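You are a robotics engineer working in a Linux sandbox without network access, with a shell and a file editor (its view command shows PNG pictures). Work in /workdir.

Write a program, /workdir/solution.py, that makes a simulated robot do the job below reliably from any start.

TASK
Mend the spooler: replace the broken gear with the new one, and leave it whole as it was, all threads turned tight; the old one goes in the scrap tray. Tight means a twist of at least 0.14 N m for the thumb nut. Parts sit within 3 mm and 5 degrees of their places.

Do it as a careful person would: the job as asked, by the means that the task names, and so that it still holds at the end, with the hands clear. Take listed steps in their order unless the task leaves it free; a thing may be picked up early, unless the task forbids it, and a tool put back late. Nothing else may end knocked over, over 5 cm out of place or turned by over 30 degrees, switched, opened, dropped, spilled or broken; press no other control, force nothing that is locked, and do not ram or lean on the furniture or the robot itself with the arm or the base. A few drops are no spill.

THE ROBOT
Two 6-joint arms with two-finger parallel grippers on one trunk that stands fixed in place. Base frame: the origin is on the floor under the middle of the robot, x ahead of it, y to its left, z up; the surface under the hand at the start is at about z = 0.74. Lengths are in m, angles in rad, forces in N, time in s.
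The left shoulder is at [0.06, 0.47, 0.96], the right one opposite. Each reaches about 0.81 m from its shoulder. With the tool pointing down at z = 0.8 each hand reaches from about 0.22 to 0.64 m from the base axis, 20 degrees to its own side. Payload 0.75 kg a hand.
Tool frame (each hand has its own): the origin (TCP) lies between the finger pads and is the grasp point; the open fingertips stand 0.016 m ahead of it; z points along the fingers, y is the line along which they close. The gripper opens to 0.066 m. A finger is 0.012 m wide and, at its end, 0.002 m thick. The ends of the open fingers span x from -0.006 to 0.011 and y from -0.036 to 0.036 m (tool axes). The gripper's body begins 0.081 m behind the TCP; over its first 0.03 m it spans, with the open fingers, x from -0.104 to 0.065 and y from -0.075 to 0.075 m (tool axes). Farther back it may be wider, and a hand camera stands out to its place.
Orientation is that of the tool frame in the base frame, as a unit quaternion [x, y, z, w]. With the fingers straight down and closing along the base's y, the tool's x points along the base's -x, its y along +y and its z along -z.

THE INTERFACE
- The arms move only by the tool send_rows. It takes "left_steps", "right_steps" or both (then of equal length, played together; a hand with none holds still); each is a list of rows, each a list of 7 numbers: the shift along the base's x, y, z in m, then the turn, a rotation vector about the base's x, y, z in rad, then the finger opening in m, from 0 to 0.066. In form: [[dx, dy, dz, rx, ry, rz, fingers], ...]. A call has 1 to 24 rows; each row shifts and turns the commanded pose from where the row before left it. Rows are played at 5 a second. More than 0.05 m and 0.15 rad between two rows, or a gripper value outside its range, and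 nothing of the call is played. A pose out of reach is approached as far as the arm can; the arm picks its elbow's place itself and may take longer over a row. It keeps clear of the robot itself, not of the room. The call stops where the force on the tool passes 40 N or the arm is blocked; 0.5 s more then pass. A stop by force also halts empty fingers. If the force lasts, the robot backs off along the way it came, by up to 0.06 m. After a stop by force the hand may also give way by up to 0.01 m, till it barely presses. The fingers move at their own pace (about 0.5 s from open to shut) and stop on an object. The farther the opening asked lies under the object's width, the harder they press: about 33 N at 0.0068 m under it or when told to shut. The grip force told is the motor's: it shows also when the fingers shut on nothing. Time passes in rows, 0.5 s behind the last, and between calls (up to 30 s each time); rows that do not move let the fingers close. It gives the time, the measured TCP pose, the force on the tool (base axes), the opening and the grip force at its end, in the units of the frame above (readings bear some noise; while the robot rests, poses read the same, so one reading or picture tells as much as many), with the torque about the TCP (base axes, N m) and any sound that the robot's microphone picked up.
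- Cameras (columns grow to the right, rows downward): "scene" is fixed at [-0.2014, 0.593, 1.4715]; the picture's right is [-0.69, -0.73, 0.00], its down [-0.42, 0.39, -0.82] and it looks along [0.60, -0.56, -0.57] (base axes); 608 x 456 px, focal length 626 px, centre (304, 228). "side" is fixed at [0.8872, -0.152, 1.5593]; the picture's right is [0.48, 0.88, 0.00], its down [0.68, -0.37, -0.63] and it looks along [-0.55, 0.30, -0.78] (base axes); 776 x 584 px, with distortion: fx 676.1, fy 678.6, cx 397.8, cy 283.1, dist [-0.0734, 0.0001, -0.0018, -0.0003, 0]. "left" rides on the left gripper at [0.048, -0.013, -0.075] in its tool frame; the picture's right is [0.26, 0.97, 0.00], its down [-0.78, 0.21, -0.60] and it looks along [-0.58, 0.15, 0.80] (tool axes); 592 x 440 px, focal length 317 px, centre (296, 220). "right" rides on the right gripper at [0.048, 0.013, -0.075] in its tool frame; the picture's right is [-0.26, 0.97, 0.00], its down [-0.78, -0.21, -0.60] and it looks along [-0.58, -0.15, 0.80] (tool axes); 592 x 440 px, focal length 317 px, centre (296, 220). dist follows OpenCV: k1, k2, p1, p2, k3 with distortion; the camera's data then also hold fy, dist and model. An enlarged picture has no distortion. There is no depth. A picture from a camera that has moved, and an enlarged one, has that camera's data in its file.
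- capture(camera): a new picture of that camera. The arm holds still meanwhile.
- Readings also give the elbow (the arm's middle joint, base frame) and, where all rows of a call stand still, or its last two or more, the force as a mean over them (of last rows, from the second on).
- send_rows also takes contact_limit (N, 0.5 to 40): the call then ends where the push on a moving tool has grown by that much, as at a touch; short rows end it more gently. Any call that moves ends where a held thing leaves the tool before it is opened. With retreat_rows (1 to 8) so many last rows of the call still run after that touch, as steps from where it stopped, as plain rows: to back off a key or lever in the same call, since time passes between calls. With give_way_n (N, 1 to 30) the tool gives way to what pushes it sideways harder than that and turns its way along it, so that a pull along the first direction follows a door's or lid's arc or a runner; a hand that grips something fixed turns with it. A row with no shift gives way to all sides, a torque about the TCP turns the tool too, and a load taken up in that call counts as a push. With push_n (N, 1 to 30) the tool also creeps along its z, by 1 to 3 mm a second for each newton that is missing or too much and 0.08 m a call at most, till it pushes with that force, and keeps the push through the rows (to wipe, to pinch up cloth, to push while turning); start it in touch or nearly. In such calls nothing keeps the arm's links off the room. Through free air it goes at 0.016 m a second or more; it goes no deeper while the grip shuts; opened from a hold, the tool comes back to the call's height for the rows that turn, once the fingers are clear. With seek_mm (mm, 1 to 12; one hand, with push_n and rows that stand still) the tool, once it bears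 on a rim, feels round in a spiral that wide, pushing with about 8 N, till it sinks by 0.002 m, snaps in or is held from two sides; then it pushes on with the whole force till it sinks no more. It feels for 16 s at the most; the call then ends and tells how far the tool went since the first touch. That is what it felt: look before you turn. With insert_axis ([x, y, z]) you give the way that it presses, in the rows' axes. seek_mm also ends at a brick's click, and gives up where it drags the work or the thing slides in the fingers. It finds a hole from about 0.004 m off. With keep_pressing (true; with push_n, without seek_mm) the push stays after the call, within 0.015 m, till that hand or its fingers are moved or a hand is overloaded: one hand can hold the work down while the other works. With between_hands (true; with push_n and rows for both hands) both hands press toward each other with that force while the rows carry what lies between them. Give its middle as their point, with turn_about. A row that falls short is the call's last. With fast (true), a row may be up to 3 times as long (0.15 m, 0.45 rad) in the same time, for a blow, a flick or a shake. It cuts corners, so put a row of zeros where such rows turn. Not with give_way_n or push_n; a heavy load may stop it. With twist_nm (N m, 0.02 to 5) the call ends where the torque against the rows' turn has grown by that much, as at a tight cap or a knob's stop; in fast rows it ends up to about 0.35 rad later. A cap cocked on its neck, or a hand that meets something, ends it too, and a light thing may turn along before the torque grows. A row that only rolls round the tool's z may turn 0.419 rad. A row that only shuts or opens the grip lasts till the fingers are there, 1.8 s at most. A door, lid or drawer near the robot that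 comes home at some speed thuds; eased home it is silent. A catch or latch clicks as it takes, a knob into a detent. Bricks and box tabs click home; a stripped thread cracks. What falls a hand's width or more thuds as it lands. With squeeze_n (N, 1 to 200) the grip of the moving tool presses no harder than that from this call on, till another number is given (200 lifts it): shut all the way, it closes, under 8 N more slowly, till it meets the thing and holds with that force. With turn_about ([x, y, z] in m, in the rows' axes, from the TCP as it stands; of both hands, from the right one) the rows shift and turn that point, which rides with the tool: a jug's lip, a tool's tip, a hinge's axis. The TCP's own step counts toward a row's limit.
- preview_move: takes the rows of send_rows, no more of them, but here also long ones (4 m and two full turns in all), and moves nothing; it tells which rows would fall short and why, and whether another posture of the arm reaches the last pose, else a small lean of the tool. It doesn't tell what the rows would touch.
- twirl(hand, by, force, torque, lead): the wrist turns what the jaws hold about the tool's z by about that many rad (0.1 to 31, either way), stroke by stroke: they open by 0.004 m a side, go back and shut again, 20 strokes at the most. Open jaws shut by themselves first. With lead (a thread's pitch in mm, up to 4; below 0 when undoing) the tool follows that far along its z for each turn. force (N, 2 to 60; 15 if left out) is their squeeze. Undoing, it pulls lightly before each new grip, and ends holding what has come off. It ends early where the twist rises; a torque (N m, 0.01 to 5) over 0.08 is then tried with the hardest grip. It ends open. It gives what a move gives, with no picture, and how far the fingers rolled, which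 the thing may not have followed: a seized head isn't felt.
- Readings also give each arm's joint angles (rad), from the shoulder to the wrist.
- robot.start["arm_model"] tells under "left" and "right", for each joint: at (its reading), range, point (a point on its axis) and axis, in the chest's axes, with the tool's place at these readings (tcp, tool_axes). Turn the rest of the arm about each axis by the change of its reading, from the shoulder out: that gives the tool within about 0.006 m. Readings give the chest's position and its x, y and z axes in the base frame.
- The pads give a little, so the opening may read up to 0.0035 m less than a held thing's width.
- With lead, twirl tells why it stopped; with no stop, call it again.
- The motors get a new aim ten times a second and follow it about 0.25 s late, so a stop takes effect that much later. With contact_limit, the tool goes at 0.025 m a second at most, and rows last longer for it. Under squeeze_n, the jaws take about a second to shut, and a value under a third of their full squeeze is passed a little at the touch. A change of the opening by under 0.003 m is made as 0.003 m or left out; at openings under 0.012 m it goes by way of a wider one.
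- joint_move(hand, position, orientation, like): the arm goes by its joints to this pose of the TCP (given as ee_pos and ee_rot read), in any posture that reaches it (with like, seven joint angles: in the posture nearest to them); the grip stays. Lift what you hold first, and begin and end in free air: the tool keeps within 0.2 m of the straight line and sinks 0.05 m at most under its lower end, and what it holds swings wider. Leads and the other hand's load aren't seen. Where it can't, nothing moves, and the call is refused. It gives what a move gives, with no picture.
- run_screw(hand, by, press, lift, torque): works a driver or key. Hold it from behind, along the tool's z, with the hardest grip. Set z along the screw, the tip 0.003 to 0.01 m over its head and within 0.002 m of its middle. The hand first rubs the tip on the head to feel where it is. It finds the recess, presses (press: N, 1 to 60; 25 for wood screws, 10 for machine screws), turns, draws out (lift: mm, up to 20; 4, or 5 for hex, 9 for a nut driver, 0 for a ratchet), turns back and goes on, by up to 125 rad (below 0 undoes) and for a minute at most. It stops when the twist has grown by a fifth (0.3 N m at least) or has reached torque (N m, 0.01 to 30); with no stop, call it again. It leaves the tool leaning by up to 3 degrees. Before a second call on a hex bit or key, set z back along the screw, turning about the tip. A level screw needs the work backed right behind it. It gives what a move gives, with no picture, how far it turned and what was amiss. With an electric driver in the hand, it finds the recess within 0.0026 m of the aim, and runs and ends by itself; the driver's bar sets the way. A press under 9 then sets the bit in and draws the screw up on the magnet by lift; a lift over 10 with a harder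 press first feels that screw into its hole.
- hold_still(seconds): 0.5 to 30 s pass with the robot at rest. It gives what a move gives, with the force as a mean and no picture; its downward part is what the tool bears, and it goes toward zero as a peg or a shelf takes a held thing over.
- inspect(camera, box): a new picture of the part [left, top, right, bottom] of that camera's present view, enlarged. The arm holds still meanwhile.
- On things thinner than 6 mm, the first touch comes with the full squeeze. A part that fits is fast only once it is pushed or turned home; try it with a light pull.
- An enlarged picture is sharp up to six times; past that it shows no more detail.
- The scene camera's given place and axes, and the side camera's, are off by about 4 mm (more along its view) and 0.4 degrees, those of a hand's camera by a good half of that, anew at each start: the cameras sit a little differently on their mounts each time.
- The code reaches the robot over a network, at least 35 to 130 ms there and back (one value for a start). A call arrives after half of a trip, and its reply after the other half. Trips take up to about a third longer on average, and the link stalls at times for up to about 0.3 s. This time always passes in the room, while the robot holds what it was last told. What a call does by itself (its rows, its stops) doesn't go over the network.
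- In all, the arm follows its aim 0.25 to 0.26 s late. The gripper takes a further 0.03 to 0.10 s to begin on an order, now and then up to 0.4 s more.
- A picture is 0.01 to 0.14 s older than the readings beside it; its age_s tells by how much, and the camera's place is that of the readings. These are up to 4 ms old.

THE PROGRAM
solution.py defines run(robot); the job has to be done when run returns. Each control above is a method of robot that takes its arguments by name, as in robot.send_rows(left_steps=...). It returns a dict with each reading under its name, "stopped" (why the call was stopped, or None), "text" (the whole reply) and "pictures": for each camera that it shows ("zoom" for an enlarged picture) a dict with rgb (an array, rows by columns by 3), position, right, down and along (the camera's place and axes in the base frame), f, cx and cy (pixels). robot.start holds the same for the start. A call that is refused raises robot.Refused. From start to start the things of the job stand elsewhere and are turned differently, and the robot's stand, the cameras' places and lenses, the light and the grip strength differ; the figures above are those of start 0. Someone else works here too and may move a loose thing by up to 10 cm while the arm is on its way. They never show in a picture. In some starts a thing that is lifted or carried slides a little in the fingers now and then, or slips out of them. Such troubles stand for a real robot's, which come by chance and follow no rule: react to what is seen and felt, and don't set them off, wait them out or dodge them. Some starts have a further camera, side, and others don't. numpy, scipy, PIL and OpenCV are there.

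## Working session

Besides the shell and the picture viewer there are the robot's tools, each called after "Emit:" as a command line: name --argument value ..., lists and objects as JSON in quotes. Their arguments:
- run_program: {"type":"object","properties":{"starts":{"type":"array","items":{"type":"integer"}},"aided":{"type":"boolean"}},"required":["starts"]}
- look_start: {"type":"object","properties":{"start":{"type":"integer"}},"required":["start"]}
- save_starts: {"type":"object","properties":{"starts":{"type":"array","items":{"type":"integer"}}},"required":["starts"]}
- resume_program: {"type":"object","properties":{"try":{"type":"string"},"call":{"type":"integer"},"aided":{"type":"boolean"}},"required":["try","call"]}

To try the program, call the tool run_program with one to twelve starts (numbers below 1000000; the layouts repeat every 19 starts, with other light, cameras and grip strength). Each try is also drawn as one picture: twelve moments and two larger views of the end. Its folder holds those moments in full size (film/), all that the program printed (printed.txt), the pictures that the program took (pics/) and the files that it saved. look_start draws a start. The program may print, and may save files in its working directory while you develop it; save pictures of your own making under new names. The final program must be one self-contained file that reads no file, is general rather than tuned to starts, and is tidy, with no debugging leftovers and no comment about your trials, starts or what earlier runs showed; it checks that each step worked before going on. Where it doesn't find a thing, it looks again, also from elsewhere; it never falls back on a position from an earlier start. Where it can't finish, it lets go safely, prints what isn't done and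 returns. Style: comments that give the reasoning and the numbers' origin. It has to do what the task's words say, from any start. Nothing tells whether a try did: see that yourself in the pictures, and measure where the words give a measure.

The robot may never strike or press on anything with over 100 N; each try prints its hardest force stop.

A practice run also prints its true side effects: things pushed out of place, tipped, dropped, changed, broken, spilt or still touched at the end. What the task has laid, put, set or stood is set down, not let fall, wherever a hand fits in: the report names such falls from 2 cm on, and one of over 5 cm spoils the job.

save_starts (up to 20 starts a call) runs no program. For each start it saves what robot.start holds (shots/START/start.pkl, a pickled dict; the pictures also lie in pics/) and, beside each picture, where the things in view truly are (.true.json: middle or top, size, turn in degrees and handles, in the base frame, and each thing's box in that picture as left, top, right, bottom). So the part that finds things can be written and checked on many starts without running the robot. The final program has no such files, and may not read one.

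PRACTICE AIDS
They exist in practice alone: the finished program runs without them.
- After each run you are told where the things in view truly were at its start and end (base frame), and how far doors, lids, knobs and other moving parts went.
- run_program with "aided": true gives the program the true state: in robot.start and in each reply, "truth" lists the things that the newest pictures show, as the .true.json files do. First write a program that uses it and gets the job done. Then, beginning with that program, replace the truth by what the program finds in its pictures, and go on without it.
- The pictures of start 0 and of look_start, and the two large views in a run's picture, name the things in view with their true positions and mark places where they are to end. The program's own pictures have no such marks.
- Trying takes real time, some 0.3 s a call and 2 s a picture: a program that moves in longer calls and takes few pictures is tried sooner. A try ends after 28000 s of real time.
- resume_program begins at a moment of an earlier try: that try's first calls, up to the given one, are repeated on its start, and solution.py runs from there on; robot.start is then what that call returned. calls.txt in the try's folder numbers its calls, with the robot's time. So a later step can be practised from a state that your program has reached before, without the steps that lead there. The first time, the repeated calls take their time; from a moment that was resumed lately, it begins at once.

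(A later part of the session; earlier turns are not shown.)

Emit:
run_program --starts '[130,131,132,133,134,135,136,137,138,139,140,141]'

```text
start 130: the program ran to its end; ended at 942 s after 833 calls; force stops 0; side effects: none; picture: runs/068_start130/film.png
truly, at the start (base frame, m): crank gear middle [0.37, 0.072, 0.773], turned -90.0 degrees; spindle gear middle [0.37, -0.024, 0.773], turned -90.0 degrees; new gear middle [0.393, 0.178, 0.746], turned 102.0 degrees; gear cover middle [0.37, 0.032, 0.773], turned -90.0 degrees; thumb nut middle [0.37, 0.014, 0.782], turned -90.0 degrees; spooler crank middle [0.37, 0.095, 0.805], turned -90.0 degrees; winding cone middle [0.37, -0.024, 0.826], turned -90.0 degrees; broken gear middle [0.37, 0.014, 0.762], turned -82.0 degrees; scrap tray top [0.232, 0.193, 0.744], turned -109.0 degrees; scrap tray middle [0.232, 0.193, 0.755], turned -109.0 degrees; leaflet middle [0.603, 0.028, 0.873], turned -87.0 degrees
truly, at the end (base frame, m): crank gear middle [0.37, 0.072, 0.773], turned -83.0 degrees; spindle gear middle [0.37, -0.024, 0.773], turned -90.0 degrees; new gear middle [0.37, 0.014, 0.762], turned 163.0 degrees; gear cover middle [0.37, 0.032, 0.773], turned -90.0 degrees; thumb nut middle [0.37, 0.014, 0.782], turned -180.0 degrees; spooler crank middle [0.37, 0.095, 0.805], turned -90.0 degrees; winding cone middle [0.37, -0.024, 0.826], turned -90.0 degrees; broken gear middle [0.232, 0.191, 0.75], turned -160.0 degrees; scrap tray top [0.232, 0.193, 0.744], turned -109.0 degrees; scrap tray middle [0.232, 0.193, 0.755], turned -109.0 degrees
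Trying again: the left arm stopped: stopped in row 5 (left hand): the held thing left the tool; the commanded pose is now the measured one
The thumb nut is tight: it took a twist of 0.27 N m.
The spooler is mended.

start 131: the program ran to its end; ended at 964 s after 846 calls; force stops 0; side effects: none; picture: runs/068_start131/film.png
truly, at the start (base frame, m): crank gear middle [0.37, 0.172, 0.773], turned -90.0 degrees; spindle gear middle [0.37, 0.076, 0.773], turned -90.0 degrees; new gear middle [0.305, 0.01, 0.746], turned -148.0 degrees; gear cover middle [0.37, 0.132, 0.773], turned -90.0 degrees; thumb nut middle [0.37, 0.114, 0.782], turned -90.0 degrees; spooler crank middle [0.37, 0.195, 0.805], turned -90.0 degrees; winding cone middle [0.37, 0.076, 0.826], turned -90.0 degrees; broken gear middle [0.37, 0.114, 0.762], turned -82.0 degrees; scrap tray top [0.304, 0.416, 0.744], turned -93.0 degrees; scrap tray middle [0.304, 0.416, 0.755], turned -93.0 degrees; leaflet middle [0.56, 0.179, 0.873], turned -102.0 degrees
truly, at the end (base frame, m): crank gear middle [0.37, 0.172, 0.773], turned -90.0 degrees; spindle gear middle [0.37, 0.076, 0.773], turned -89.0 degrees; new gear middle [0.37, 0.114, 0.762], turned -115.0 degrees; gear cover middle [0.37, 0.132, 0.773], turned -90.0 degrees; thumb nut middle [0.37, 0.114, 0.782], turned -55.0 degrees; spooler crank middle [0.37, 0.195, 0.805], turned -91.0 degrees; winding cone middle [0.37, 0.076, 0.826], turned -90.0 degrees; broken gear middle [0.305, 0.416, 0.75], turned 5.0 degrees; scrap tray top [0.305, 0.416, 0.744], turned -93.0 degrees; scrap tray middle [0.305, 0.416, 0.755], turned -93.0 degrees
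The thumb nut is tight: it took a twist of 0.26 N m.
The spooler is mended.

start 132: the program ran to its end; ended at 991 s after 885 calls; force stops 0; side effects: none; picture: runs/068_start132/film.png
truly, at the start (base frame, m): crank gear middle [0.47, 0.122, 0.773], turned -90.0 degrees; spindle gear middle [0.47, 0.026, 0.773], turned -90.0 degrees; new gear middle [0.524, -0.13, 0.746], turned -133.0 degrees; gear cover middle [0.47, 0.082, 0.773], turned -90.0 degrees; thumb nut middle [0.47, 0.064, 0.782], turned -90.0 degrees; spooler crank middle [0.47, 0.145, 0.805], turned -90.0 degrees; winding cone middle [0.47, 0.026, 0.826], turned -90.0 degrees; broken gear middle [0.47, 0.064, 0.762], turned -82.0 degrees; scrap tray top [0.505, 0.278, 0.744], turned -110.0 degrees; scrap tray middle [0.505, 0.278, 0.755], turned -110.0 degrees
truly, at the end (base frame, m): crank gear middle [0.47, 0.122, 0.773], turned -91.0 degrees; spindle gear middle [0.47, 0.026, 0.773], turned -89.0 degrees; new gear middle [0.47, 0.064, 0.762], turned -147.0 degrees; gear cover middle [0.47, 0.082, 0.773], turned -90.0 degrees; thumb nut middle [0.47, 0.064, 0.782], turned -62.0 degrees; spooler crank middle [0.47, 0.145, 0.805], turned -90.0 degrees; winding cone middle [0.47, 0.026, 0.826], turned -90.0 degrees; broken gear middle [0.506, 0.277, 0.75], turned -27.0 degrees; scrap tray top [0.506, 0.278, 0.744], turned -110.0 degrees; scrap tray middle [0.506, 0.278, 0.755], turned -110.0 degrees
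Trying again: the cover is not where it was
The thumb nut is tight: it took a twist of 0.29 N m.
The spooler is mended.

start 133: the program ran to its end; ended at 1005 s after 900 calls; force stops 0; side effects: none; picture: runs/068_start133/film.png
truly, at the start (base frame, m): crank gear middle [0.42, 0.122, 0.773], turned -90.0 degrees; spindle gear middle [0.42, 0.026, 0.773], turned -90.0 degrees; new gear middle [0.271, 0.041, 0.746], turned -126.0 degrees; gear cover middle [0.42, 0.082, 0.773], turned -90.0 degrees; thumb nut middle [0.42, 0.064, 0.782], turned -90.0 degrees; spooler crank middle [0.42, 0.145, 0.805], turned -90.0 degrees; winding cone middle [0.42, 0.026, 0.826], turned -90.0 degrees; broken gear middle [0.42, 0.064, 0.762], turned -82.0 degrees; scrap tray top [0.524, 0.312, 0.744], turned -99.0 degrees; leaflet middle [0.599, -0.033, 0.873], turned -81.0 degrees; scrap tray middle [0.524, 0.312, 0.755], turned -99.0 degrees
truly, at the end (base frame, m): crank gear middle [0.42, 0.122, 0.773], turned -89.0 degrees; spindle gear middle [0.42, 0.026, 0.773], turned -90.0 degrees; new gear middle [0.42, 0.064, 0.762], turned -147.0 degrees; gear cover middle [0.42, 0.082, 0.773], turned -90.0 degrees; thumb nut middle [0.42, 0.064, 0.782], turned -96.0 degrees; spooler crank middle [0.42, 0.145, 0.805], turned -90.0 degrees; winding cone middle [0.42, 0.026, 0.826], turned -90.0 degrees; broken gear middle [0.525, 0.311, 0.75], turned -136.0 degrees; scrap tray top [0.524, 0.312, 0.744], turned -99.0 degrees; scrap tray middle [0.524, 0.312, 0.755], turned -99.0 degrees
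The thumb nut is tight: it took a twist of 0.30 N m.
The spooler is mended.

start 134: the program ran to its end; ended at 1082 s after 938 calls; force stops 0; side effects: none; picture: runs/068_start134/film.png
truly, at the start (base frame, m): crank gear middle [0.47, 0.122, 0.773], turned -90.0 degrees; spindle gear middle [0.47, 0.026, 0.773], turned -90.0 degrees; new gear middle [0.314, -0.072, 0.746], turned -19.0 degrees; gear cover middle [0.47, 0.082, 0.773], turned -90.0 degrees; thumb nut middle [0.47, 0.064, 0.782], turned -90.0 degrees; spooler crank middle [0.47, 0.145, 0.805], turned -90.0 degrees; winding cone middle [0.47, 0.026, 0.826], turned -90.0 degrees; broken gear middle [0.47, 0.064, 0.762], turned -82.0 degrees; scrap tray top [0.338, 0.305, 0.744], turned -51.0 degrees; scrap tray middle [0.338, 0.305, 0.755], turned -51.0 degrees; leaflet middle [0.64, 0.083, 0.873], turned -84.0 degrees
truly, at the end (base frame, m): crank gear middle [0.47, 0.122, 0.773], turned -90.0 degrees; spindle gear middle [0.47, 0.026, 0.773], turned -90.0 degrees; new gear middle [0.47, 0.064, 0.762], turned -49.0 degrees; gear cover middle [0.47, 0.082, 0.773], turned -90.0 degrees; thumb nut middle [0.47, 0.064, 0.782], turned -24.0 degrees; spooler crank middle [0.47, 0.145, 0.805], turned -90.0 degrees; winding cone middle [0.47, 0.026, 0.826], turned -90.0 degrees; broken gear middle [0.339, 0.304, 0.75], turned 48.0 degrees; scrap tray top [0.338, 0.305, 0.744], turned -51.0 degrees; scrap tray middle [0.338, 0.305, 0.755], turned -51.0 degrees
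Trying again: the fingers did not come to rest at the thumb nut
Trying again: the left arm stopped: stopped in row 4 (left hand): the torque grew by the amount asked; the commanded pose is now the measured one
The thumb nut is tight: it took a twist of 0.27 N m.
The spooler is mended.

start 135: the program ran to its end; ended at 1125 s after 1005 calls; force stops 0; side effects: none; picture: runs/068_start135/film.png
truly, at the start (base frame, m): crank gear middle [0.42, 0.022, 0.773], turned -90.0 degrees; spindle gear middle [0.42, -0.074, 0.773], turned -90.0 degrees; new gear middle [0.339, 0.035, 0.746], turned 98.0 degrees; gear cover middle [0.42, -0.018, 0.773], turned -90.0 degrees; thumb nut middle [0.42, -0.036, 0.782], turned -90.0 degrees; spooler crank middle [0.42, 0.045, 0.805], turned -90.0 degrees; winding cone middle [0.42, -0.074, 0.826], turned -90.0 degrees; broken gear middle [0.42, -0.036, 0.762], turned -82.0 degrees; scrap tray top [0.282, 0.221, 0.744], turned -103.0 degrees; scrap tray middle [0.282, 0.221, 0.755], turned -103.0 degrees; leaflet middle [0.633, 0.076, 0.873], turned -86.0 degrees
truly, at the end (base frame, m): crank gear middle [0.42, 0.022, 0.773], turned -90.0 degrees; spindle gear middle [0.42, -0.074, 0.773], turned -91.0 degrees; new gear middle [0.42, -0.036, 0.762], turned 164.0 degrees; gear cover middle [0.42, -0.018, 0.773], turned -90.0 degrees; thumb nut middle [0.42, -0.036, 0.782], turned -71.0 degrees; spooler crank middle [0.42, 0.045, 0.805], turned -90.0 degrees; winding cone middle [0.42, -0.074, 0.826], turned -90.0 degrees; broken gear middle [0.283, 0.22, 0.75], turned 160.0 degrees; scrap tray top [0.282, 0.221, 0.744], turned -103.0 degrees; scrap tray middle [0.282, 0.221, 0.755], turned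 -103.0 degrees
Trying again: the fingers did not come to rest at the broken gear
Trying again: the fingers did not come to rest at the broken gear
The thumb nut is tight: it took a twist of 0.25 N m.
The spooler is mended.

start 136: the program ran to its end; ended at 1140 s after 1031 calls; force stops 0; side effects: none; picture: runs/068_start136/film.png
truly, at the start (base frame, m): crank gear middle [0.52, -0.028, 0.773], turned -90.0 degrees; spindle gear middle [0.52, -0.124, 0.773], turned -90.0 degrees; new gear middle [0.393, -0.105, 0.746], turned 82.0 degrees; gear cover middle [0.52, -0.068, 0.773], turned -90.0 degrees; thumb nut middle [0.52, -0.086, 0.782], turned -90.0 degrees; spooler crank middle [0.52, -0.005, 0.805], turned -90.0 degrees; winding cone middle [0.52, -0.124, 0.826], turned -90.0 degrees; broken gear middle [0.52, -0.086, 0.762], turned -82.0 degrees; scrap tray top [0.398, 0.185, 0.744], turned -80.0 degrees; scrap tray middle [0.398, 0.185, 0.755], turned -80.0 degrees
truly, at the end (base frame, m): crank gear middle [0.52, -0.028, 0.773], turned -87.0 degrees; spindle gear middle [0.52, -0.124, 0.773], turned -92.0 degrees; new gear middle [0.52, -0.086, 0.762], turned 82.0 degrees; gear cover middle [0.52, -0.068, 0.773], turned -90.0 degrees; thumb nut middle [0.52, -0.086, 0.782], turned -83.0 degrees; spooler crank middle [0.52, -0.005, 0.805], turned -90.0 degrees; winding cone middle [0.52, -0.124, 0.826], turned -90.0 degrees; broken gear middle [0.4, 0.185, 0.75], turned -12.0 degrees; scrap tray top [0.398, 0.185, 0.744], turned -80.0 degrees; scrap tray middle [0.398, 0.185, 0.755], turned -80.0 degrees
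Trying again: the fingers did not come to rest at the thumb nut
Trying again: the fingers did not come to rest at the thumb nut
Trying again: the fingers did not come to rest at the thumb nut
Trying again: the fingers did not come to rest at the thumb nut
The thumb nut is tight: it took a twist of 0.31 N m.
The spooler is mended.

start 137: the program ran to its end; ended at 999 s after 904 calls; force stops 0; side effects: none; picture: runs/068_start137/film.png
truly, at the start (base frame, m): crank gear middle [0.42, 0.022, 0.773], turned -90.0 degrees; spindle gear middle [0.42, -0.074, 0.773], turned -90.0 degrees; new gear middle [0.415, -0.209, 0.746], turned -175.0 degrees; gear cover middle [0.42, -0.018, 0.773], turned -90.0 degrees; thumb nut middle [0.42, -0.036, 0.782], turned -90.0 degrees; spooler crank middle [0.42, 0.045, 0.805], turned -90.0 degrees; winding cone middle [0.42, -0.074, 0.826], turned -90.0 degrees; broken gear middle [0.42, -0.036, 0.762], turned -82.0 degrees; scrap tray top [0.462, 0.225, 0.744], turned -114.0 degrees; scrap tray middle [0.462, 0.225, 0.755], turned -114.0 degrees; leaflet middle [0.652, -0.013, 0.873], turned -89.0 degrees
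truly, at the end (base frame, m): crank gear middle [0.42, 0.022, 0.773], turned -90.0 degrees; spindle gear middle [0.42, -0.074, 0.773], turned -90.0 degrees; new gear middle [0.42, -0.036, 0.762], turned -147.0 degrees; gear cover middle [0.42, -0.018, 0.773], turned -90.0 degrees; thumb nut middle [0.42, -0.036, 0.782], turned -42.0 degrees; spooler crank middle [0.42, 0.045, 0.805], turned -90.0 degrees; winding cone middle [0.42, -0.074, 0.826], turned -90.0 degrees; broken gear middle [0.463, 0.225, 0.75], turned 149.0 degrees; scrap tray top [0.462, 0.225, 0.744], turned -114.0 degrees; scrap tray middle [0.462, 0.225, 0.755], turned -114.0 degrees
The thumb nut is tight: it took a twist of 0.25 N m.
The spooler is mended.

start 138: the program ran to its end; ended at 1149 s after 1011 calls; force stops 0; side effects: none; picture: runs/068_start138/film.png
truly, at the start (base frame, m): crank gear middle [0.42, 0.072, 0.773], turned -90.0 degrees; spindle gear middle [0.42, -0.024, 0.773], turned -90.0 degrees; new gear middle [0.347, -0.024, 0.746], turned -100.0 degrees; gear cover middle [0.42, 0.032, 0.773], turned -90.0 degrees; thumb nut middle [0.42, 0.014, 0.782], turned -90.0 degrees; spooler crank middle [0.42, 0.095, 0.805], turned -90.0 degrees; winding cone middle [0.42, -0.024, 0.826], turned -90.0 degrees; broken gear middle [0.42, 0.014, 0.762], turned -82.0 degrees; scrap tray top [0.339, 0.252, 0.744], turned -91.0 degrees; scrap tray middle [0.339, 0.252, 0.755], turned -91.0 degrees; leaflet middle [0.608, 0.134, 0.873], turned -91.0 degrees
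truly, at the end (base frame, m): crank gear middle [0.42, 0.072, 0.773], turned -90.0 degrees; spindle gear middle [0.42, -0.024, 0.773], turned -90.0 degrees; new gear middle [0.42, 0.014, 0.762], turned 180.0 degrees; gear cover middle [0.42, 0.032, 0.773], turned -90.0 degrees; thumb nut middle [0.42, 0.014, 0.782], turned -149.0 degrees; spooler crank middle [0.42, 0.095, 0.805], turned -90.0 degrees; winding cone middle [0.42, -0.024, 0.826], turned -91.0 degrees; broken gear middle [0.34, 0.25, 0.75], turned -173.0 degrees; scrap tray top [0.339, 0.252, 0.744], turned -91.0 degrees; scrap tray middle [0.339, 0.252, 0.755], turned -91.0 degrees
Trying again: the fingers did not come to rest at the thumb nut
Trying again: the fingers did not come to rest at the broken gear
Trying again: the fingers did not come to rest at the thumb nut
The thumb nut is tight: it took a twist of 0.29 N m.
Trying again: the crank is not where it was
The spooler is mended.

start 139: the program ran to its end; ended at 1317 s after 1055 calls; force stops 0; side effects: none; picture: runs/068_start139/film.png
truly, at the start (base frame, m): crank gear middle [0.37, 0.122, 0.773], turned -90.0 degrees; spindle gear middle [0.37, 0.026, 0.773], turned -90.0 degrees; new gear middle [0.277, -0.091, 0.746], turned 0.0 degrees; gear cover middle [0.37, 0.082, 0.773], turned -90.0 degrees; thumb nut middle [0.37, 0.064, 0.782], turned -90.0 degrees; spooler crank middle [0.37, 0.145, 0.805], turned -90.0 degrees; winding cone middle [0.37, 0.026, 0.826], turned -90.0 degrees; broken gear middle [0.37, 0.064, 0.762], turned -82.0 degrees; scrap tray top [0.331, 0.347, 0.744], turned -97.0 degrees; leaflet middle [0.527, 0.128, 0.873], turned -89.0 degrees; scrap tray middle [0.331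, 0.347, 0.755], turned -97.0 degrees
truly, at the end (base frame, m): crank gear middle [0.37, 0.122, 0.773], turned -90.0 degrees; spindle gear middle [0.37, 0.026, 0.773], turned -90.0 degrees; new gear middle [0.37, 0.064, 0.762], turned -115.0 degrees; gear cover middle [0.37, 0.082, 0.773], turned -90.0 degrees; thumb nut middle [0.37, 0.064, 0.782], turned -148.0 degrees; spooler crank middle [0.37, 0.145, 0.805], turned -90.0 degrees; winding cone middle [0.37, 0.026, 0.826], turned -90.0 degrees; broken gear middle [0.334, 0.346, 0.75], turned -119.0 degrees; scrap tray top [0.331, 0.347, 0.744], turned -97.0 degrees; scrap tray middle [0.331, 0.347, 0.755], turned -97.0 degrees
Trying again: the new gear is not where it was
Trying again: the left arm stopped: stopped in row 7 (left hand): the held thing left the tool; the commanded pose is now the measured one
Trying again: the thumb nut is not where it was
The thumb nut is tight: it took a twist of 0.27 N m.
The spooler is mended.

start 140: the program ran to its end; ended at 981 s after 860 calls; force stops 0; side effects: none; picture: runs/068_start140/film.png
truly, at the start (base frame, m): crank gear middle [0.42, 0.072, 0.773], turned -90.0 degrees; spindle gear middle [0.42, -0.024, 0.773], turned -90.0 degrees; new gear middle [0.289, -0.001, 0.746], turned -92.0 degrees; gear cover middle [0.42, 0.032, 0.773], turned -90.0 degrees; thumb nut middle [0.42, 0.014, 0.782], turned -90.0 degrees; spooler crank middle [0.42, 0.095, 0.805], turned -90.0 degrees; winding cone middle [0.42, -0.024, 0.826], turned -90.0 degrees; broken gear middle [0.42, 0.014, 0.762], turned -82.0 degrees; scrap tray top [0.378, 0.29, 0.744], turned -83.0 degrees; scrap tray middle [0.378, 0.29, 0.755], turned -83.0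 degrees; leaflet middle [0.588, -0.015, 0.873], turned -90.0 degrees
truly, at the end (base frame, m): crank gear middle [0.42, 0.072, 0.773], turned -91.0 degrees; spindle gear middle [0.42, -0.024, 0.773], turned -89.0 degrees; new gear middle [0.42, 0.014, 0.762], turned -131.0 degrees; gear cover middle [0.419, 0.032, 0.773], turned -90.0 degrees; thumb nut middle [0.42, 0.014, 0.782], turned -106.0 degrees; spooler crank middle [0.42, 0.095, 0.805], turned -90.0 degrees; winding cone middle [0.42, -0.024, 0.826], turned -90.0 degrees; broken gear middle [0.378, 0.287, 0.75], turned -1.0 degrees; scrap tray top [0.377, 0.287, 0.744], turned -83.0 degrees; scrap tray middle [0.377, 0.287, 0.755], turned -83.0 degrees
Trying again: the fingers did not come to rest at the thumb nut
The thumb nut is tight: it took a twist of 0.26 N m.
The spooler is mended.

start 141: the program ran to its end; ended at 1298 s after 1032 calls; force stops 0; side effects: none; picture: runs/068_start141/film.png
truly, at the start (base frame, m): crank gear middle [0.37, 0.122, 0.773], turned -90.0 degrees; spindle gear middle [0.37, 0.026, 0.773], turned -90.0 degrees; new gear middle [0.225, 0.051, 0.746], turned -61.0 degrees; gear cover middle [0.37, 0.082, 0.773], turned -90.0 degrees; thumb nut middle [0.37, 0.064, 0.782], turned -90.0 degrees; spooler crank middle [0.37, 0.145, 0.805], turned -90.0 degrees; winding cone middle [0.37, 0.026, 0.826], turned -90.0 degrees; broken gear middle [0.37, 0.064, 0.762], turned -82.0 degrees; scrap tray top [0.244, 0.302, 0.744], turned -66.0 degrees; scrap tray middle [0.244, 0.302, 0.755], turned -66.0 degrees; leaflet middle [0.589, 0.182, 0.873], turned -92.0 degrees
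truly, at the end (base frame, m): crank gear middle [0.37, 0.122, 0.773], turned -91.0 degrees; spindle gear middle [0.37, 0.026, 0.773], turned -89.0 degrees; new gear middle [0.37, 0.064, 0.762], turned 33.0 degrees; gear cover middle [0.37, 0.082, 0.773], turned -90.0 degrees; thumb nut middle [0.37, 0.064, 0.782], turned -159.0 degrees; spooler crank middle [0.37, 0.145, 0.805], turned -90.0 degrees; winding cone middle [0.37, 0.026, 0.826], turned -90.0 degrees; broken gear middle [0.246, 0.302, 0.75], turned 3.0 degrees; scrap tray top [0.245, 0.303, 0.744], turned -65.0 degrees; scrap tray middle [0.245, 0.303, 0.755], turned -65.0 degrees
Trying again: the fingers did not come to rest at the thumb nut
Trying again: the left arm stopped: stopped in row 5 (left hand): the held thing left the tool; the commanded pose is now the measured one
Trying again: the cover is not where it was
Trying again: the cover is not where it was
Trying again: the cover is not where it was
Trying again: the cover is not where it was
The thumb nut is tight: it took a twist of 0.26 N m.
The spooler is mended.
```

```bash
cd /workdir; sed -n 1,60p src/a_geom.py; grep -n -i "shaft\|keyed\|flat\b\|hex\|square" src/*.py | head -60
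```

```text
"""Mend the hand spooler: take it apart down to the broken gear, put that in the scrap tray, and
build it up again round the new one.

The bores leave about 0.3 mm of play, while the arms' readings are off by millimetres and degrees.
So the work is steered by the hand cameras: the known shapes of the things are fitted to the edges
in each picture, which gives the spooler's pose, the arm's own errors and how a held part lies in
the fingers. Grips, parking places and ways are chosen from these poses as the work goes on.
Every step is judged by what is then seen and felt, and is repeated from there if it has failed.

From the bottom up: poses, shapes, picture fitting, Hand (one arm), Bench (what is known),
Planner (grips and ways), Scout (searching) and Mechanic (the steps of the job).
"""

import copy
from functools import partial
from itertools import product

import cv2
import numpy as np
from scipy.spatial.transform import Rotation

MM = 0.001
DEG = np.pi / 180
UP = np.array([0.0, 0.0, 1.0])


# ---------------------------------------------------------------- poses (4 x 4 matrices)

def rot(vector):
    return cv2.Rodrigues(np.array(vector, float))[0]


def rotvec(matrix):
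    return cv2.Rodrigues(np.array(matrix, float))[0].ravel()


def pose(R=np.eye(3), p=(0, 0, 0)):
    T = np.eye(4)
    T[:3, :3], T[:3, 3] = R, p
    return T


def shift(x=0.0, y=0.0, z=0.0):
    return pose(p=(x, y, z))


def spin(x=0.0, y=0.0, z=0.0):
    return pose(rot([x, y, z]))


def raised(T, height):
    return shift(z=height) @ T


def inv(T):
    return pose(T[:3, :3].T, -T[:3, :3].T @ T[:3, 3])


def apply(T, points):
    points = np.asarray(points, float)
src/b_mesh.py:17:    """Flat four-sided faces, and the edges between them."""
src/c_vision.py:29:        flat = (np.asarray(pixels, float) - self.centre) / self.f
src/c_vision.py:30:        return np.concatenate([flat, np.ones_like(flat[..., :1])], -1)
src/c_vision.py:153:        flat = (self.across * seen[:, :2]).sum(1) / seen[:, 2]
src/c_vision.py:154:        pull = np.c_[self.across, -flat] * self.view.f / seen[:, 2:]
src/d_parts.py:42:    """The crank's or the spindle's gear with its shaft."""
src/f_bench.py:59:    which it sits on its pins or shaft. There, the tool may lean by steepest degrees. The spare
src/h_job.py:365:        """Lower the part onto its pins or shaft, and tell whether it got within depth of the target.
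src/h_job.py:399:        # Crank and cone snap onto their shafts at about 15 N; at 26 N the fingers slide on them.
```

```bash
cd /workdir && cat src/h_job.py
```

```text
# ---------------------------------------------------------------- finding things

class Unfinished(Exception):
    """The job cannot be carried on."""


class Scout(Planner):
    # Places for looking over the table with the left hand, mirrored for the right: x, y, lean.
    # The fingers hide half of a picture, so it takes several to cover all that a hand can reach.
    STATIONS = ((0.30, 0.12, 10), (0.30, 0.10, -15), (0.32, 0.32, -15), (0.34, 0.30, 10))

    located = False

    def stations(self, hand, turn):
        side = np.sign(hand.shoulder[1])
        return [facing((x, side * y, self.B[2, 3] + 0.33), side * turn, lean * DEG) for x, y, lean in self.STATIONS]

    def tour(self, hand, turn):
        """Go from station to station, and give a picture at each."""
        for T in self.stations(hand, turn):
            self.travel(hand, T)
            yield hand.picture()

    def begin(self):
        """Find the spooler, and by it the errors of both hands."""
        for hand in self.hands:
            hand.anchor(max(1.04 - hand.tool[2, 3], 10 * MM))
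        for hand in self.hands:
            self.withdraw(hand)
        for hand in self.hands:
            if not any(self.find_mount(hand, list(self.tour(hand, turn * DEG))) for turn in (0, -30, 30)):
                raise Unfinished(f"the {hand.side} camera does not show its fingers")
        self.find_spooler()
        for hand in self.hands:
            seen = 0
            for turn in np.array([0, 45, -45, 20, -20]) * DEG:
                if seen < 3:
                    self.travel(hand, self.viewpoint(hand, self.B[:3, 3] + 0.02 * UP, 0.19, turn))
                    seen += self.look(hand, reach=30 if seen else 70)
            if not seen:
                raise Retry(f"the {hand.side} camera does not show the spooler")
        self.located = True
        return True

    def find_spooler(self):
        for turn in np.array([0, -30, 30]) * DEG:
            for hand in self.hands[::-1]:    # each by itself: their errors differ and are not known yet
                shots = []
                for view in self.tour(hand, turn):
                    shots.append((view, hand.camera, self.own_body(hand)))
                    score, B = Chart(shots, self.B[2, 3]).find(self.assembly(), np.arange(0, 360, 6) * DEG, 20)
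                    if score > 0.28:
                        self.B = B
                        return
        raise Unfinished("the spooler was not found")

    def shot(self, hand, T):
        self.travel(hand, T, None if hand.held else OPEN)
        self.look(hand)
        held = [hand.held.mesh.moved(inv(hand.mount) @ hand.held.grip)] if hand.held else []
        return self.views[0], hand.camera, self.own_body(hand) + held

    def masked(self, shots):
        """The shots with all that is known on the table added to what hides."""
        return [(view, camera, hiding + [t.mesh.moved(inv(camera) @ self.place(t)) for t in self.placed()])
                for view, camera, hiding in shots]

    def shots_of(self, point, distance, turns):
        hand = min(self.hands, key=lambda hand: norm(point - hand.shoulder) - 0.1 * (hand is self.active))
        return [self.shot(hand, self.viewpoint(hand, point, distance, turn * DEG)) for turn in turns]

    def proposals(self, thing, shots):
        """Ways in which a lost thing may lie, each with its slack: on the table or, if it has been
        handled, also on one of the other things or back on its seat."""
        tiers, found = [(Chart(self.masked(shots), self.B[2, 3], self.top), 0, True, LYING)], []
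        if thing.last is not None and isinstance(thing, Part):
            chart, near = Chart(shots, self.B[2, 3], self.top), self.room() < 15 * MM
            tiers += [(chart, height * MM, near, FALLEN) for height in (5, 18, 32)]
            sunk = raised(thing.last, thing.seat[2, 3] - thing.last[2, 3])
            found += [(raised(T, thing.engaged * k / 2), FALLEN) for T in (thing.seat, sunk) for k in range(3)]
        for chart, height, allowed, slack in tiers:
            for rest in thing.rests:
                score, T = chart.find(thing.mesh.moved(rest), thing.turns(rest), 6, height, allowed)
                T = inv(self.B) @ T
                if score > 0.2:
                    found.append((shift(*T[:2, 3], height) @ spin(z=yaw_of(T)) @ rest, slack))
        return found

    def judge(self, thing, T, slack, shots):
        """Fit a pose to one shot after the other, and then once more for the score: the number of
        outline points on edges, less the quarter that finds one by chance. Each shot's camera may
        be off by about 1.5 mm."""
        shake = np.diag(np.repeat([1.5 * MM, 0.7 * DEG], 3) ** 2)
        S, spread, fits = self.B @ T, np.linalg.inv(doubt_from(slack, np.eye(3))), []
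        for view, camera, hiding in shots * 2:
            R = np.kron(np.eye(2), camera[:3, :3])
            fits.append(Guess(thing.mesh, inv(camera) @ S, R.T @ np.linalg.inv(spread + shake) @ R))
            fit([view], fits[-1:], hiding, camera[2, :3], (10, 5, 3, 2))
            if fits[-1].seen:
                S, spread = camera @ fits[-1].T, R @ fits[-1].covariance @ R.T
        count, shown = np.sum([(g.count, g.shown) for g in fits[len(shots):]], 0)
        step = gap(inv(self.B) @ S, T) * (np.array(slack) >= 2)
        # Lying on the table is likelier than on something. An upturned nut has the outline of an
        # upright one, and scores alike as either; an upright one scores 0.6 as much as upturned.
        favour = (1.15 if slack == LYING else 1) * (1.3 if thing is self.nut and T[2, 2] < -0.9 else 1)
        return (count - shown / 4) * favour, count / max(shown, 1), nudged(T, step), slack

    def pick_out(self, thing, shots):
        """Seek a lost thing in these shots, and make sure of it and of its pose from nearby."""
        def ranked(shots, more=()):
            masked, poses = self.masked(shots), [*self.proposals(thing, shots), *more]
            if thing is self.cover:    # only the edges of its holes tell one end from the other
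                poses += [(T @ shift(y=2 * thing.middle[1]) @ spin(z=np.pi), slack) for T, slack in poses]
            judged = [self.judge(thing, T, slack, masked) for T, slack in poses]
            return sorted((j for j in judged if j[0] > 0), key=lambda j: -j[0])

        visited = []
        for _, _, T, slack in ranked(shots):
            point = apply(self.B @ T, thing.middle)
            if len(visited) < 2 and all(norm(point - other) > 0.04 for other in visited):
                visited.append(point)
                close = self.shots_of(point, 0.09 + thing.radius, (0, 60))
                for score, support, T, slack in ranked(close, [(T, slack)])[:1]:
                    # Among the spooler's many edges, a shape that is not there scores up to 50.
                    if support > 0.3 and score > (15 if slack == LYING else 30 if support > 0.5 else 70):
                        thing.T = thing.last = T
                        thing.slack = LYING if slack == LYING else FREE
                        return

    def find_leaflet(self, shots):
        """It is only in the way, so its colour is enough: paper, with table before and beside it.
        It stands behind the spooler, if at all; the floor beside the table has its colour too."""
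        points, colours, _ = top_view(leaflet(60))
        beside = [(20 * MM, y * MM, 0) for y in (-250, -230, 230, 250)] * 4
        before = [(-12 * MM, y * MM, 0) for y in range(-200, 201, 12)]
        behind = (abs(Chart.GRID - self.B[:2, 3] - (0.16, 0)) < (0.13, 0.25)).all(-1)
        pattern, turns = (points, colours, np.array(beside + before)), np.arange(-30, 31, 2) * DEG
        score, T = Chart(self.masked(shots), self.B[2, 3]).scan(pattern, turns, behind)[0]
        if score > 0.3:
            self.leaflet.T = inv(self.B) @ T

    def find_lost(self, things=None):
        """Find what is lost: first near where it was, then all over the table."""
        def missing():
            return [thing for thing in self.lost() if thing in (things or self.things)]

        for thing in missing():
            if thing.last is not None:
                point = apply(self.B @ thing.last, thing.middle) * (1, 1, 0) + self.B[2, 3] * UP
                self.pick_out(thing, self.shots_of(point, 0.25, (0, 60, -60)))
        for turn in np.array([0, -35, 35]) * DEG:
            if missing():
                hands = sorted(self.hands, key=lambda hand: hand is not self.active)
                shots = [self.shot(hand, T) for hand in hands for T in self.stations(hand, turn)]
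                if self.bare is None:
                    self.find_leaflet(shots)
                    self.bare, self.top = Chart(self.masked(shots), self.B[2, 3]).table()
                for thing in missing():
                    self.pick_out(thing, shots)
        if missing():
            raise Unfinished("not found: the " + ", the ".join(thing.name for thing in missing()))


# ---------------------------------------------------------------- the job

class Mechanic(Scout):
    STROKE = 2.6    # the roll joint ends at 3.05 rad either way
    LEAD = 1 * MM   # the nut has an M6 thread

    def persist(self, attempt, stock):
        """Repeat an attempt till it tells of success. Whatever goes wrong, the next one starts from
        what is then seen and felt; with stock, whatever has gone missing is found first."""
        troubled = False
        for _ in range(20):
            try:
                if troubled:
                    self.recover()
                troubled = False
                if stock and self.located:
                    self.take_stock()
                if attempt():
                    return
            except (Retry, self.robot.Refused) as trouble:
                print("Trying again:", trouble)
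                troubled = True
        raise Unfinished("too many attempts have failed")

    def bring(self, part, aims, finish):
        """Take a part to one of the poses that aims() lists with their costs, and finish there.
        Where no grip serves both ends, the part is set down between and taken anew."""
        targets = aims()[0]
        if not len(targets):
            raise Unfinished(f"no place is free for the {part.name}")
        onward = apply(self.B, targets[0][:3, 3])
        if part.T is not None:
            choice = self.plan(part, *aims()) or self.relay(part, onward)
            if not choice:
                self.push(part)
                return False
            self.pick(choice[0], part, choice[1])
            self.take_stock()
        choice = self.plan(part, *aims())
        if choice and finish(choice[0], part, choice[2]):
            return True
        if self.active.held:
            relay = self.relay(part, onward)
            if not relay:
                raise Unfinished(f"no place to set down the {part.name}")
            self.lay(relay[0], part, relay[2])
            if choice:    # it would not go on: it may have been misjudged from the first, so seek it anew
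                part.T = None
        return False

    def take_stock(self):
        """With a part in hand, only the tray is worth a search."""
        carried = self.active and self.active.held
        if not carried or carried is self.old:
            self.find_lost([self.tray] if carried else None)
        if self.nut.T is not None and self.nut.slack == FREE and self.on_stud(self.nut.T):
            self.nut.T, self.nut.slack = raised(self.nut.seat, self.nut.T[2, 3] - self.nut.seat[2, 3]), THREADED

    def recover(self):
        """Back off upward, letting go of what is not carried."""
        hand = self.active
        if hand is None:
            return
        if hand.lost_hold():
            hand.held.last, hand.held = self.held_pose(hand), None
        hand.relax()
        if not hand.held and hand.order == 0:
            hand.grip(hand.width + 14 * MM)
        rise = 30 * MM if hand.tool[2, 3] < self.B[2, 3] + 0.3 else -30 * MM    # unless it is high up already
        hand.go(hand.within_reach(raised(hand.tool, rise)), pace=6 * MM)
        hand.anchor(10 * MM)

    # -------- taking

    def pick(self, hand, part, grip):
        threaded = part is self.nut and self.on_stud(part.T)
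        # Should this fail, the next attempt is to come from another side, where light and way differ.
        part.failures = part.failures + (part.grips[:, :3, 0] @ grip[:3, 0] > np.cos(35 * DEG))
        self.reach_for(hand, part, self.nut_grip(hand, self.STROKE) if threaded else grip)
        part.failures = 0
        if threaded:
            self.unscrew(hand)
        else:
            hand.held, part.T = part, None
        rise = 8 * MM + (part.engaged if part.slack != LYING else 10 * MM)
        hand.go(hand.within_reach(raised(hand.tool, rise)), pace=4 * MM)
        self.look(hand, part)

    def reach_for(self, hand, part, grip):
        def goal(height):
            return raised(hand.within_reach(self.place(part) @ grip), height)

        part.hold = apply(grip, (2 * MM, 0, 11 * MM))
        self.travel(hand, goal(0) @ shift(z=-0.07), part.opening)
        self.sight(hand, part, 40)
        hand.go(goal(18 * MM), pace=0.015)
        hand.settle(goal(18 * MM), across=1.5 * MM, height=3 * MM)
        self.sight(hand, part)
        self.close_on(hand, part, goal(0))

    def sight(self, hand, thing, reach=0):
        """Look at a thing that has to be there. A loose one that is farther off than the hands'
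        errors explain counts as lost, for a fit that goes far may catch on the wrong edges."""
        before = thing.T
        seen = self.look(hand, thing, reach) or (thing.T is not None and self.look(hand, thing, 40))
        if thing.slack in (LYING, FREE):
            if not seen or norm(gap(thing.T, before)[:3]) > (15 if thing is self.tray else 8) * MM:
                thing.T = None
                raise Retry(f"the {thing.name} is not where it was")
        elif not seen and not self.guesses[self.plate].seen:
            raise Retry("the spooler does not show")

    def close_on(self, hand, part, T):
        left = hand.advance(T, step=3 * MM)
        if left > 2.5 * MM:
            raise Retry(f"the fingers met something on the way to the {part.name}")
        T = raised(T, max(left, 0))
        hand.settle(T, across=1 * MM, height=1.2 * MM, tries=8)
        if norm(gap(T, hand.tool)[:3]) > 3 * MM:
            raise Retry(f"the fingers did not come to rest at the {part.name}")
        hand.relax()
        hand.grip(0)
        part.grip = inv(hand.tool) @ self.place(part)
        if abs(hand.width - part.width) > 5 * MM:
            part.T = None
            raise Retry(f"the fingers missed the {part.name}")

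    def push(self, part):
        """Slide a fallen part that no grip reaches out into the open, with the fingertips."""
        choice = part.slack in (LYING, FREE) and self.push_plan(part)
        if not choice:
            raise Unfinished(f"no grip reaches the {part.name}")
        hand, start, end, way = choice
        self.travel(hand, start @ shift(z=-0.06), PUSHING)
        self.look(hand)
        hand.settle(raised(start, 18 * MM), FINGERTIP, across=1.5 * MM, height=3 * MM)
        self.look(hand)
        if hand.advance(start, FINGERTIP, step=3 * MM) > 3 * MM:
            raise Retry(f"the fingers met something beside the {part.name}")
        part.T, part.last = None, inv(self.B) @ shift(*way) @ self.place(part)
        hand.go(end, pace=4 * MM, contact_limit=20)
        hand.go(hand.within_reach(shift(*-unit(way) * 5 * MM) @ raised(hand.tool, 30 * MM)), pace=6 * MM)

    # -------- setting down

    def carrying(self, hand, target, height):
        """The tool pose that holds the part this high over the target."""
        grip = hand.held.grip
        return raised(hand.within_reach(self.B @ target @ inv(grip), grip[:3, 3]), height)

    def let_go(self, hand, part, T, slack):
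        hand.held, part.T, part.last, part.slack = None, T, T, slack
        hand.grip(part.width + 14 * MM)
        hand.relax()
        hand.go(hand.within_reach(raised(hand.tool, 28 * MM)), pace=5 * MM)

    def lay(self, hand, part, target):
        """Set the part down on the table, or in the tray."""
        goal = partial(self.carrying, hand, target)
        self.travel(hand, goal(20 * MM))
        self.look(hand, part)
        hand.settle(goal(8 * MM), part.grip[:3, 3], across=2 * MM, height=3 * MM)
        # Heights away from the spooler are good to a few mm, so the table is felt for.
        if hand.advance(goal(-5 * MM), part.grip[:3, 3]) > 10 * MM:
            self.bare &= norm(Chart.GRID - apply(self.B @ target, part.middle)[:2]) > 0.04
            raise Retry(f"something lies where the {part.name} was to go")
        self.let_go(hand, part, target, LYING)
        self.sight(hand, part, 30)
        return True

    def park(self, part):
        if part.T is not None and part.slack == LYING:
            return True
        return self.bring(part, lambda: self.parking(part, part.rests[0], self.B[:3, 3]), self.lay)

    def scrap(self):
        old, tray = self.old, self.tray

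        def in_tray():
            turns = np.arange(0, 360, 15) * DEG
            return np.array([tray.T @ shift(z=4 * MM) @ spin(z=turn) for turn in turns]), 0 * turns

        def lay_in(hand, _, target):
            planned = tray.T
            self.travel(hand, self.carrying(hand, target, 0) @ shift(z=-0.06))
            self.sight(hand, tray, 40)
            return self.lay(hand, old, tray.T @ inv(planned) @ target)

        def scrapped():
            return old.T is not None and tray.T is not None and \
                (abs(apply(inv(tray.T) @ old.T, old.middle)) < (0.028, 0.038, 0.014)).all()

        if scrapped() or (self.bring(old, in_tray, lay_in) and scrapped()):
            self.things.remove(old)
        return old not in self.things

    # -------- putting together

    def insert(self, hand, part, target, depth=0.0):
        """Lower the part onto its pins or shaft, and tell whether it got within depth of the target.
        A bore catches from 1.3 mm off, about as far as friction scatters a small move. So the
        part is lowered gently, and where it meets a rim it is lifted and aimed anew."""
        goal = partial(self.carrying, hand, target)
        self.travel(hand, goal(part.engaged + 10 * MM))
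        left, hand.snapped = part.engaged, False
        for peck in range(12):
            if peck % 3 == 0:
                self.look(hand, part)
                hand.settle(goal(left + 6 * MM), part.grip[:3, 3], height=2 * MM)
                self.look(hand, part)
            aside = shift(*(peck >= 4) * MM * np.array([np.cos(2.4 * peck), np.sin(2.4 * peck)]))
            hand.settle(aside @ goal(left + 4 * MM), part.grip[:3, 3], 0.6 * MM, 2 * MM, tries=3)
            left = hand.advance(aside @ goal(-1 * MM), part.grip[:3, 3]) - 1 * MM
            if left < depth + 2.5 * MM or hand.snapped:
                return True
            hand.go(goal(left + 5 * MM), pressing=True)
        hand.go(goal(part.engaged + 10 * MM), pace=4 * MM)
        return False

    def sits(self, hand, part, target):
        """Judge by a fit that is free to find the part anywhere near."""
        seen = self.look(hand, part)
        if part.T is None or not seen:
            return False
        off = gap(part.T, target)
        if norm(off[:3]) > 2 * MM or norm(off[3:5]) > 2.5 * DEG or (part is self.crank and abs(off[5]) > 3.5 * DEG):
            return False
        part.T, part.slack = target, SEATED
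        return True

    def seat(self, hand, part, target):
        if not self.insert(hand, part, target):
            return False
        # Crank and cone snap onto their shafts at about 15 N; at 26 N the fingers slide on them.
        snaps = part in (self.crank, self.cone)
        hand.press(22 if snaps else 4, part.grip[:3, 3])
        hand.relax()
        self.let_go(hand, part, target, FREE)
        return self.sits(hand, part, target) and (hand.snapped or not snaps)

    def mount(self, part):
        # A round part may go on in any turn, though the cone is best left as it was.
        count = 22 if part is self.new else 24 if part is self.cone else 1
        turns = np.arange(count) * 2 * np.pi / count
        targets = np.array([part.seat @ spin(z=turn) for turn in turns]), 3.0 * (part is self.cone) * (turns > 0)
        return self.bring(part, lambda: targets, self.seat)

    # -------- the nut

    def mount_nut(self):
        nut, turns = self.nut, np.arange(0, 360, 15) * DEG
        targets = np.array([nut.seat @ spin(z=turn) for turn in turns]), 0 * turns
        if nut.T is None or nut.slack in (LYING, FREE):
            return self.bring(nut, lambda: targets, self.screw_on)
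        choice = self.plan(nut, *targets)
        if choice and nut.slack == THREADED:    # an attempt was cut short with the nut on its stud
            self.reach_for(choice[0], nut, self.nut_grip(choice[0], -self.STROKE))
            return self.tighten(choice[0])
        if self.park(nut):    # it would not screw home: take it off, and see anew which way up it is
            nut.T = None
        return False

    @staticmethod
    def on_stud(T):
        return norm(T[:2, 3]) < 2.5 * MM and lean_of(T) < 12 * DEG

    def nut_grip(self, hand, winding):
        T = self.place(self.nut)
        upright = hand.within_reach(T @ self.nut.grips[0], (0, 0, 10 * MM))
        return inv(T) @ hand.wound(upright, winding)

    def nut_height(self, hand):
        """How far the nut is above its seat."""
        return (self.held_pose(hand) if hand.held else self.nut.T)[2, 3] - self.nut.seat[2, 3]

    def turn_nut(self, hand, angle, **options):
        hand.roll(angle, **options)
        self.nut.T = self.nut.last = raised(self.nut.T, -self.LEAD * angle / (2 * np.pi))

    def regrip(self, hand, winding):
        """Let go of the nut on its stud, roll the wrist back and take it again. The arm may sink
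        by some mm in a roll, so the fingertips are first lifted well clear of the cover."""
        nut = self.nut
        hand.relax()
        hand.grip(nut.opening)
        above = raised(self.place(nut) @ self.nut_grip(hand, hand.winding(hand.q)), 7 * MM)
        hand.settle(above, across=2.5 * MM, height=2 * MM)
        hand.relax()
        hand.roll(winding - hand.winding(hand.q))
        self.look(hand, nut)
        self.close_on(hand, nut, self.place(nut) @ self.nut_grip(hand, winding))

    def unscrew(self, hand):
        nut = self.nut
        nut.slack = THREADED
        for stroke in range(16):
            if stroke:
                self.regrip(hand, self.STROKE)
            self.turn_nut(hand, -2 * self.STROKE)
            if self.nut_height(hand) > 5.9 * MM - 0.1 * MM * stroke:    # the thread lets go at about 6 mm
                # Pull lightly. The fingers may slide instead, so it is the picture that tells.
                risen = hand.advance(raised(hand.tool, 5 * MM), way=1) < 1.5 * MM
                hand.held, on_stud, nut.T = nut, nut.T, None
                seen = self.look(hand, nut)
                if (seen and self.nut_height(hand) > 8.5 * MM) or (risen and not seen):
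                    return
                hand.held, nut.T = None, on_stud
        raise Retry("the thumb nut does not come off")

    def screw_on(self, hand, nut, target):
        if norm(nut.grip[:2, 3]) > 2 * MM or lean_of(DOWN @ nut.grip) > 4 * DEG:
            return False    # it would wobble as the tool rolls: set it down and take it anew
        target = inv(self.B) @ hand.wound(self.B @ target @ inv(nut.grip), -self.STROKE) @ nut.grip
        if not self.insert(hand, nut, target, 4.8 * MM):    # it rests 5 to 6 mm high on the thread's start
            return False
        # It may have slid in the fingers instead, on the stud's tip or beside it, and would fall when let go.
        hand.press(4, nut.grip[:3, 3])
        self.look(hand, nut)
        if not (self.on_stud(self.held_pose(hand)) and 3 * MM < self.nut_height(hand) < 7.5 * MM):
            raise Retry("the thumb nut did not go onto its stud")
        nut.T, nut.slack, hand.held = raised(nut.seat, self.nut_height(hand)), THREADED, None
        return self.tighten(hand)

    def tighten(self, hand):
        """A stroke lowers the nut by 0.8 mm, and pictures give its height to 0.5 mm. So it is run
        down in whole strokes to 1.6 mm, and from there on with an eye on the twist."""
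        nut, idle = self.nut, []
        for stroke in range(14):
            if stroke:
                self.regrip(hand, -self.STROKE)
            if self.nut_height(hand) > 4 * MM:
                hand.relax()
                hand.press(4, nut.grip[:3, 3])    # a light push lets the thread catch
            if self.nut_height(hand) > 1.6 * MM:
                for _ in range(4):
                    self.turn_nut(hand, self.STROKE / 2, twist_nm=0.18)
                    idle.append(hand.twist)
            elif twist := self.turn_home(hand, np.median(idle or [0])):
                self.let_go(hand, nut, nut.T, THREADED)
                if self.look(hand, nut) and abs(self.nut_height(hand)) < 1.2 * MM:
                    nut.T, nut.slack = nut.seat, SEATED
                    print(f"The thumb nut is tight: it took a twist of {twist:.2f} N m.")
                    return True
                break
        nut.T, nut.slack = raised(nut.seat, max(self.nut_height(hand), 0)), SEATED
        raise Retry("the thumb nut does not screw home")

    def turn_home(self, hand, idle):
        """One stroke in short pieces; gives the twist if the nut got tight, else None. Once it bears,
        the twist grows by about 0.35 N m a radian. 0.14 N m is asked; the rest covers friction and the
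        reading's noise of 0.03. A weak grip slips earlier, and then a longer mean has to do."""
        twists = [0] * 10
        while hand.winding(hand.q) < self.STROKE:
            self.turn_nut(hand, 0.05 if max(twists[-2:]) > 0.1 else 0.2)
            twists.append(idle - hand.twist)
            if np.mean(twists[-3:]) > 0.25 or np.mean(twists[-10:]) > 0.2:
                return np.mean(twists[-3:])
        return None

    # -------- the whole

    def steps(self):
        """The leaflet's order backward as far as the gear, and forward again."""
        return ([("finding the spooler", self.begin)]
                + [(f"taking off the {part.name}", partial(self.park, part))
                   for part in (self.cone, self.crank, self.nut, self.cover)]
                + [("putting the broken gear in the scrap tray", self.scrap)]
                + [(f"putting on the {part.name}", self.mount_nut if part is self.nut else partial(self.mount, part))
                   for part in (self.new, self.cover, self.nut, self.crank, self.cone)])

    def stand_down(self):
        """One attempt at setting down what is still in hand, and at getting the hand out of the way."""
        hand = self.active
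        choice = hand and hand.held and self.relay(hand.held, self.B[:3, 3])
        if choice:
            self.lay(hand, hand.held, choice[2])
        elif hand and hand.held:    # no place is free: lower it where it is, till it bears on something
            hand.advance(raised(hand.tool, self.B[2, 3] - hand.tool[2, 3]), step=6 * MM)
            self.let_go(hand, hand.held, None, FREE)
        if hand:
            self.withdraw(hand)
        return True


def run(robot):
    mechanic = Mechanic(robot)
    steps = mechanic.steps()
    try:
        while steps:
            mechanic.persist(steps[0][1], stock=True)
            steps.pop(0)
        print("The spooler is mended.")
    except Unfinished as reason:
        print(f"Giving up: {reason}. Not done: {'; '.join(name for name, _ in steps)}.")
    try:
        mechanic.persist(mechanic.stand_down, stock=False)
    except Unfinished:
        print("The hand could not be taken clear.")
```

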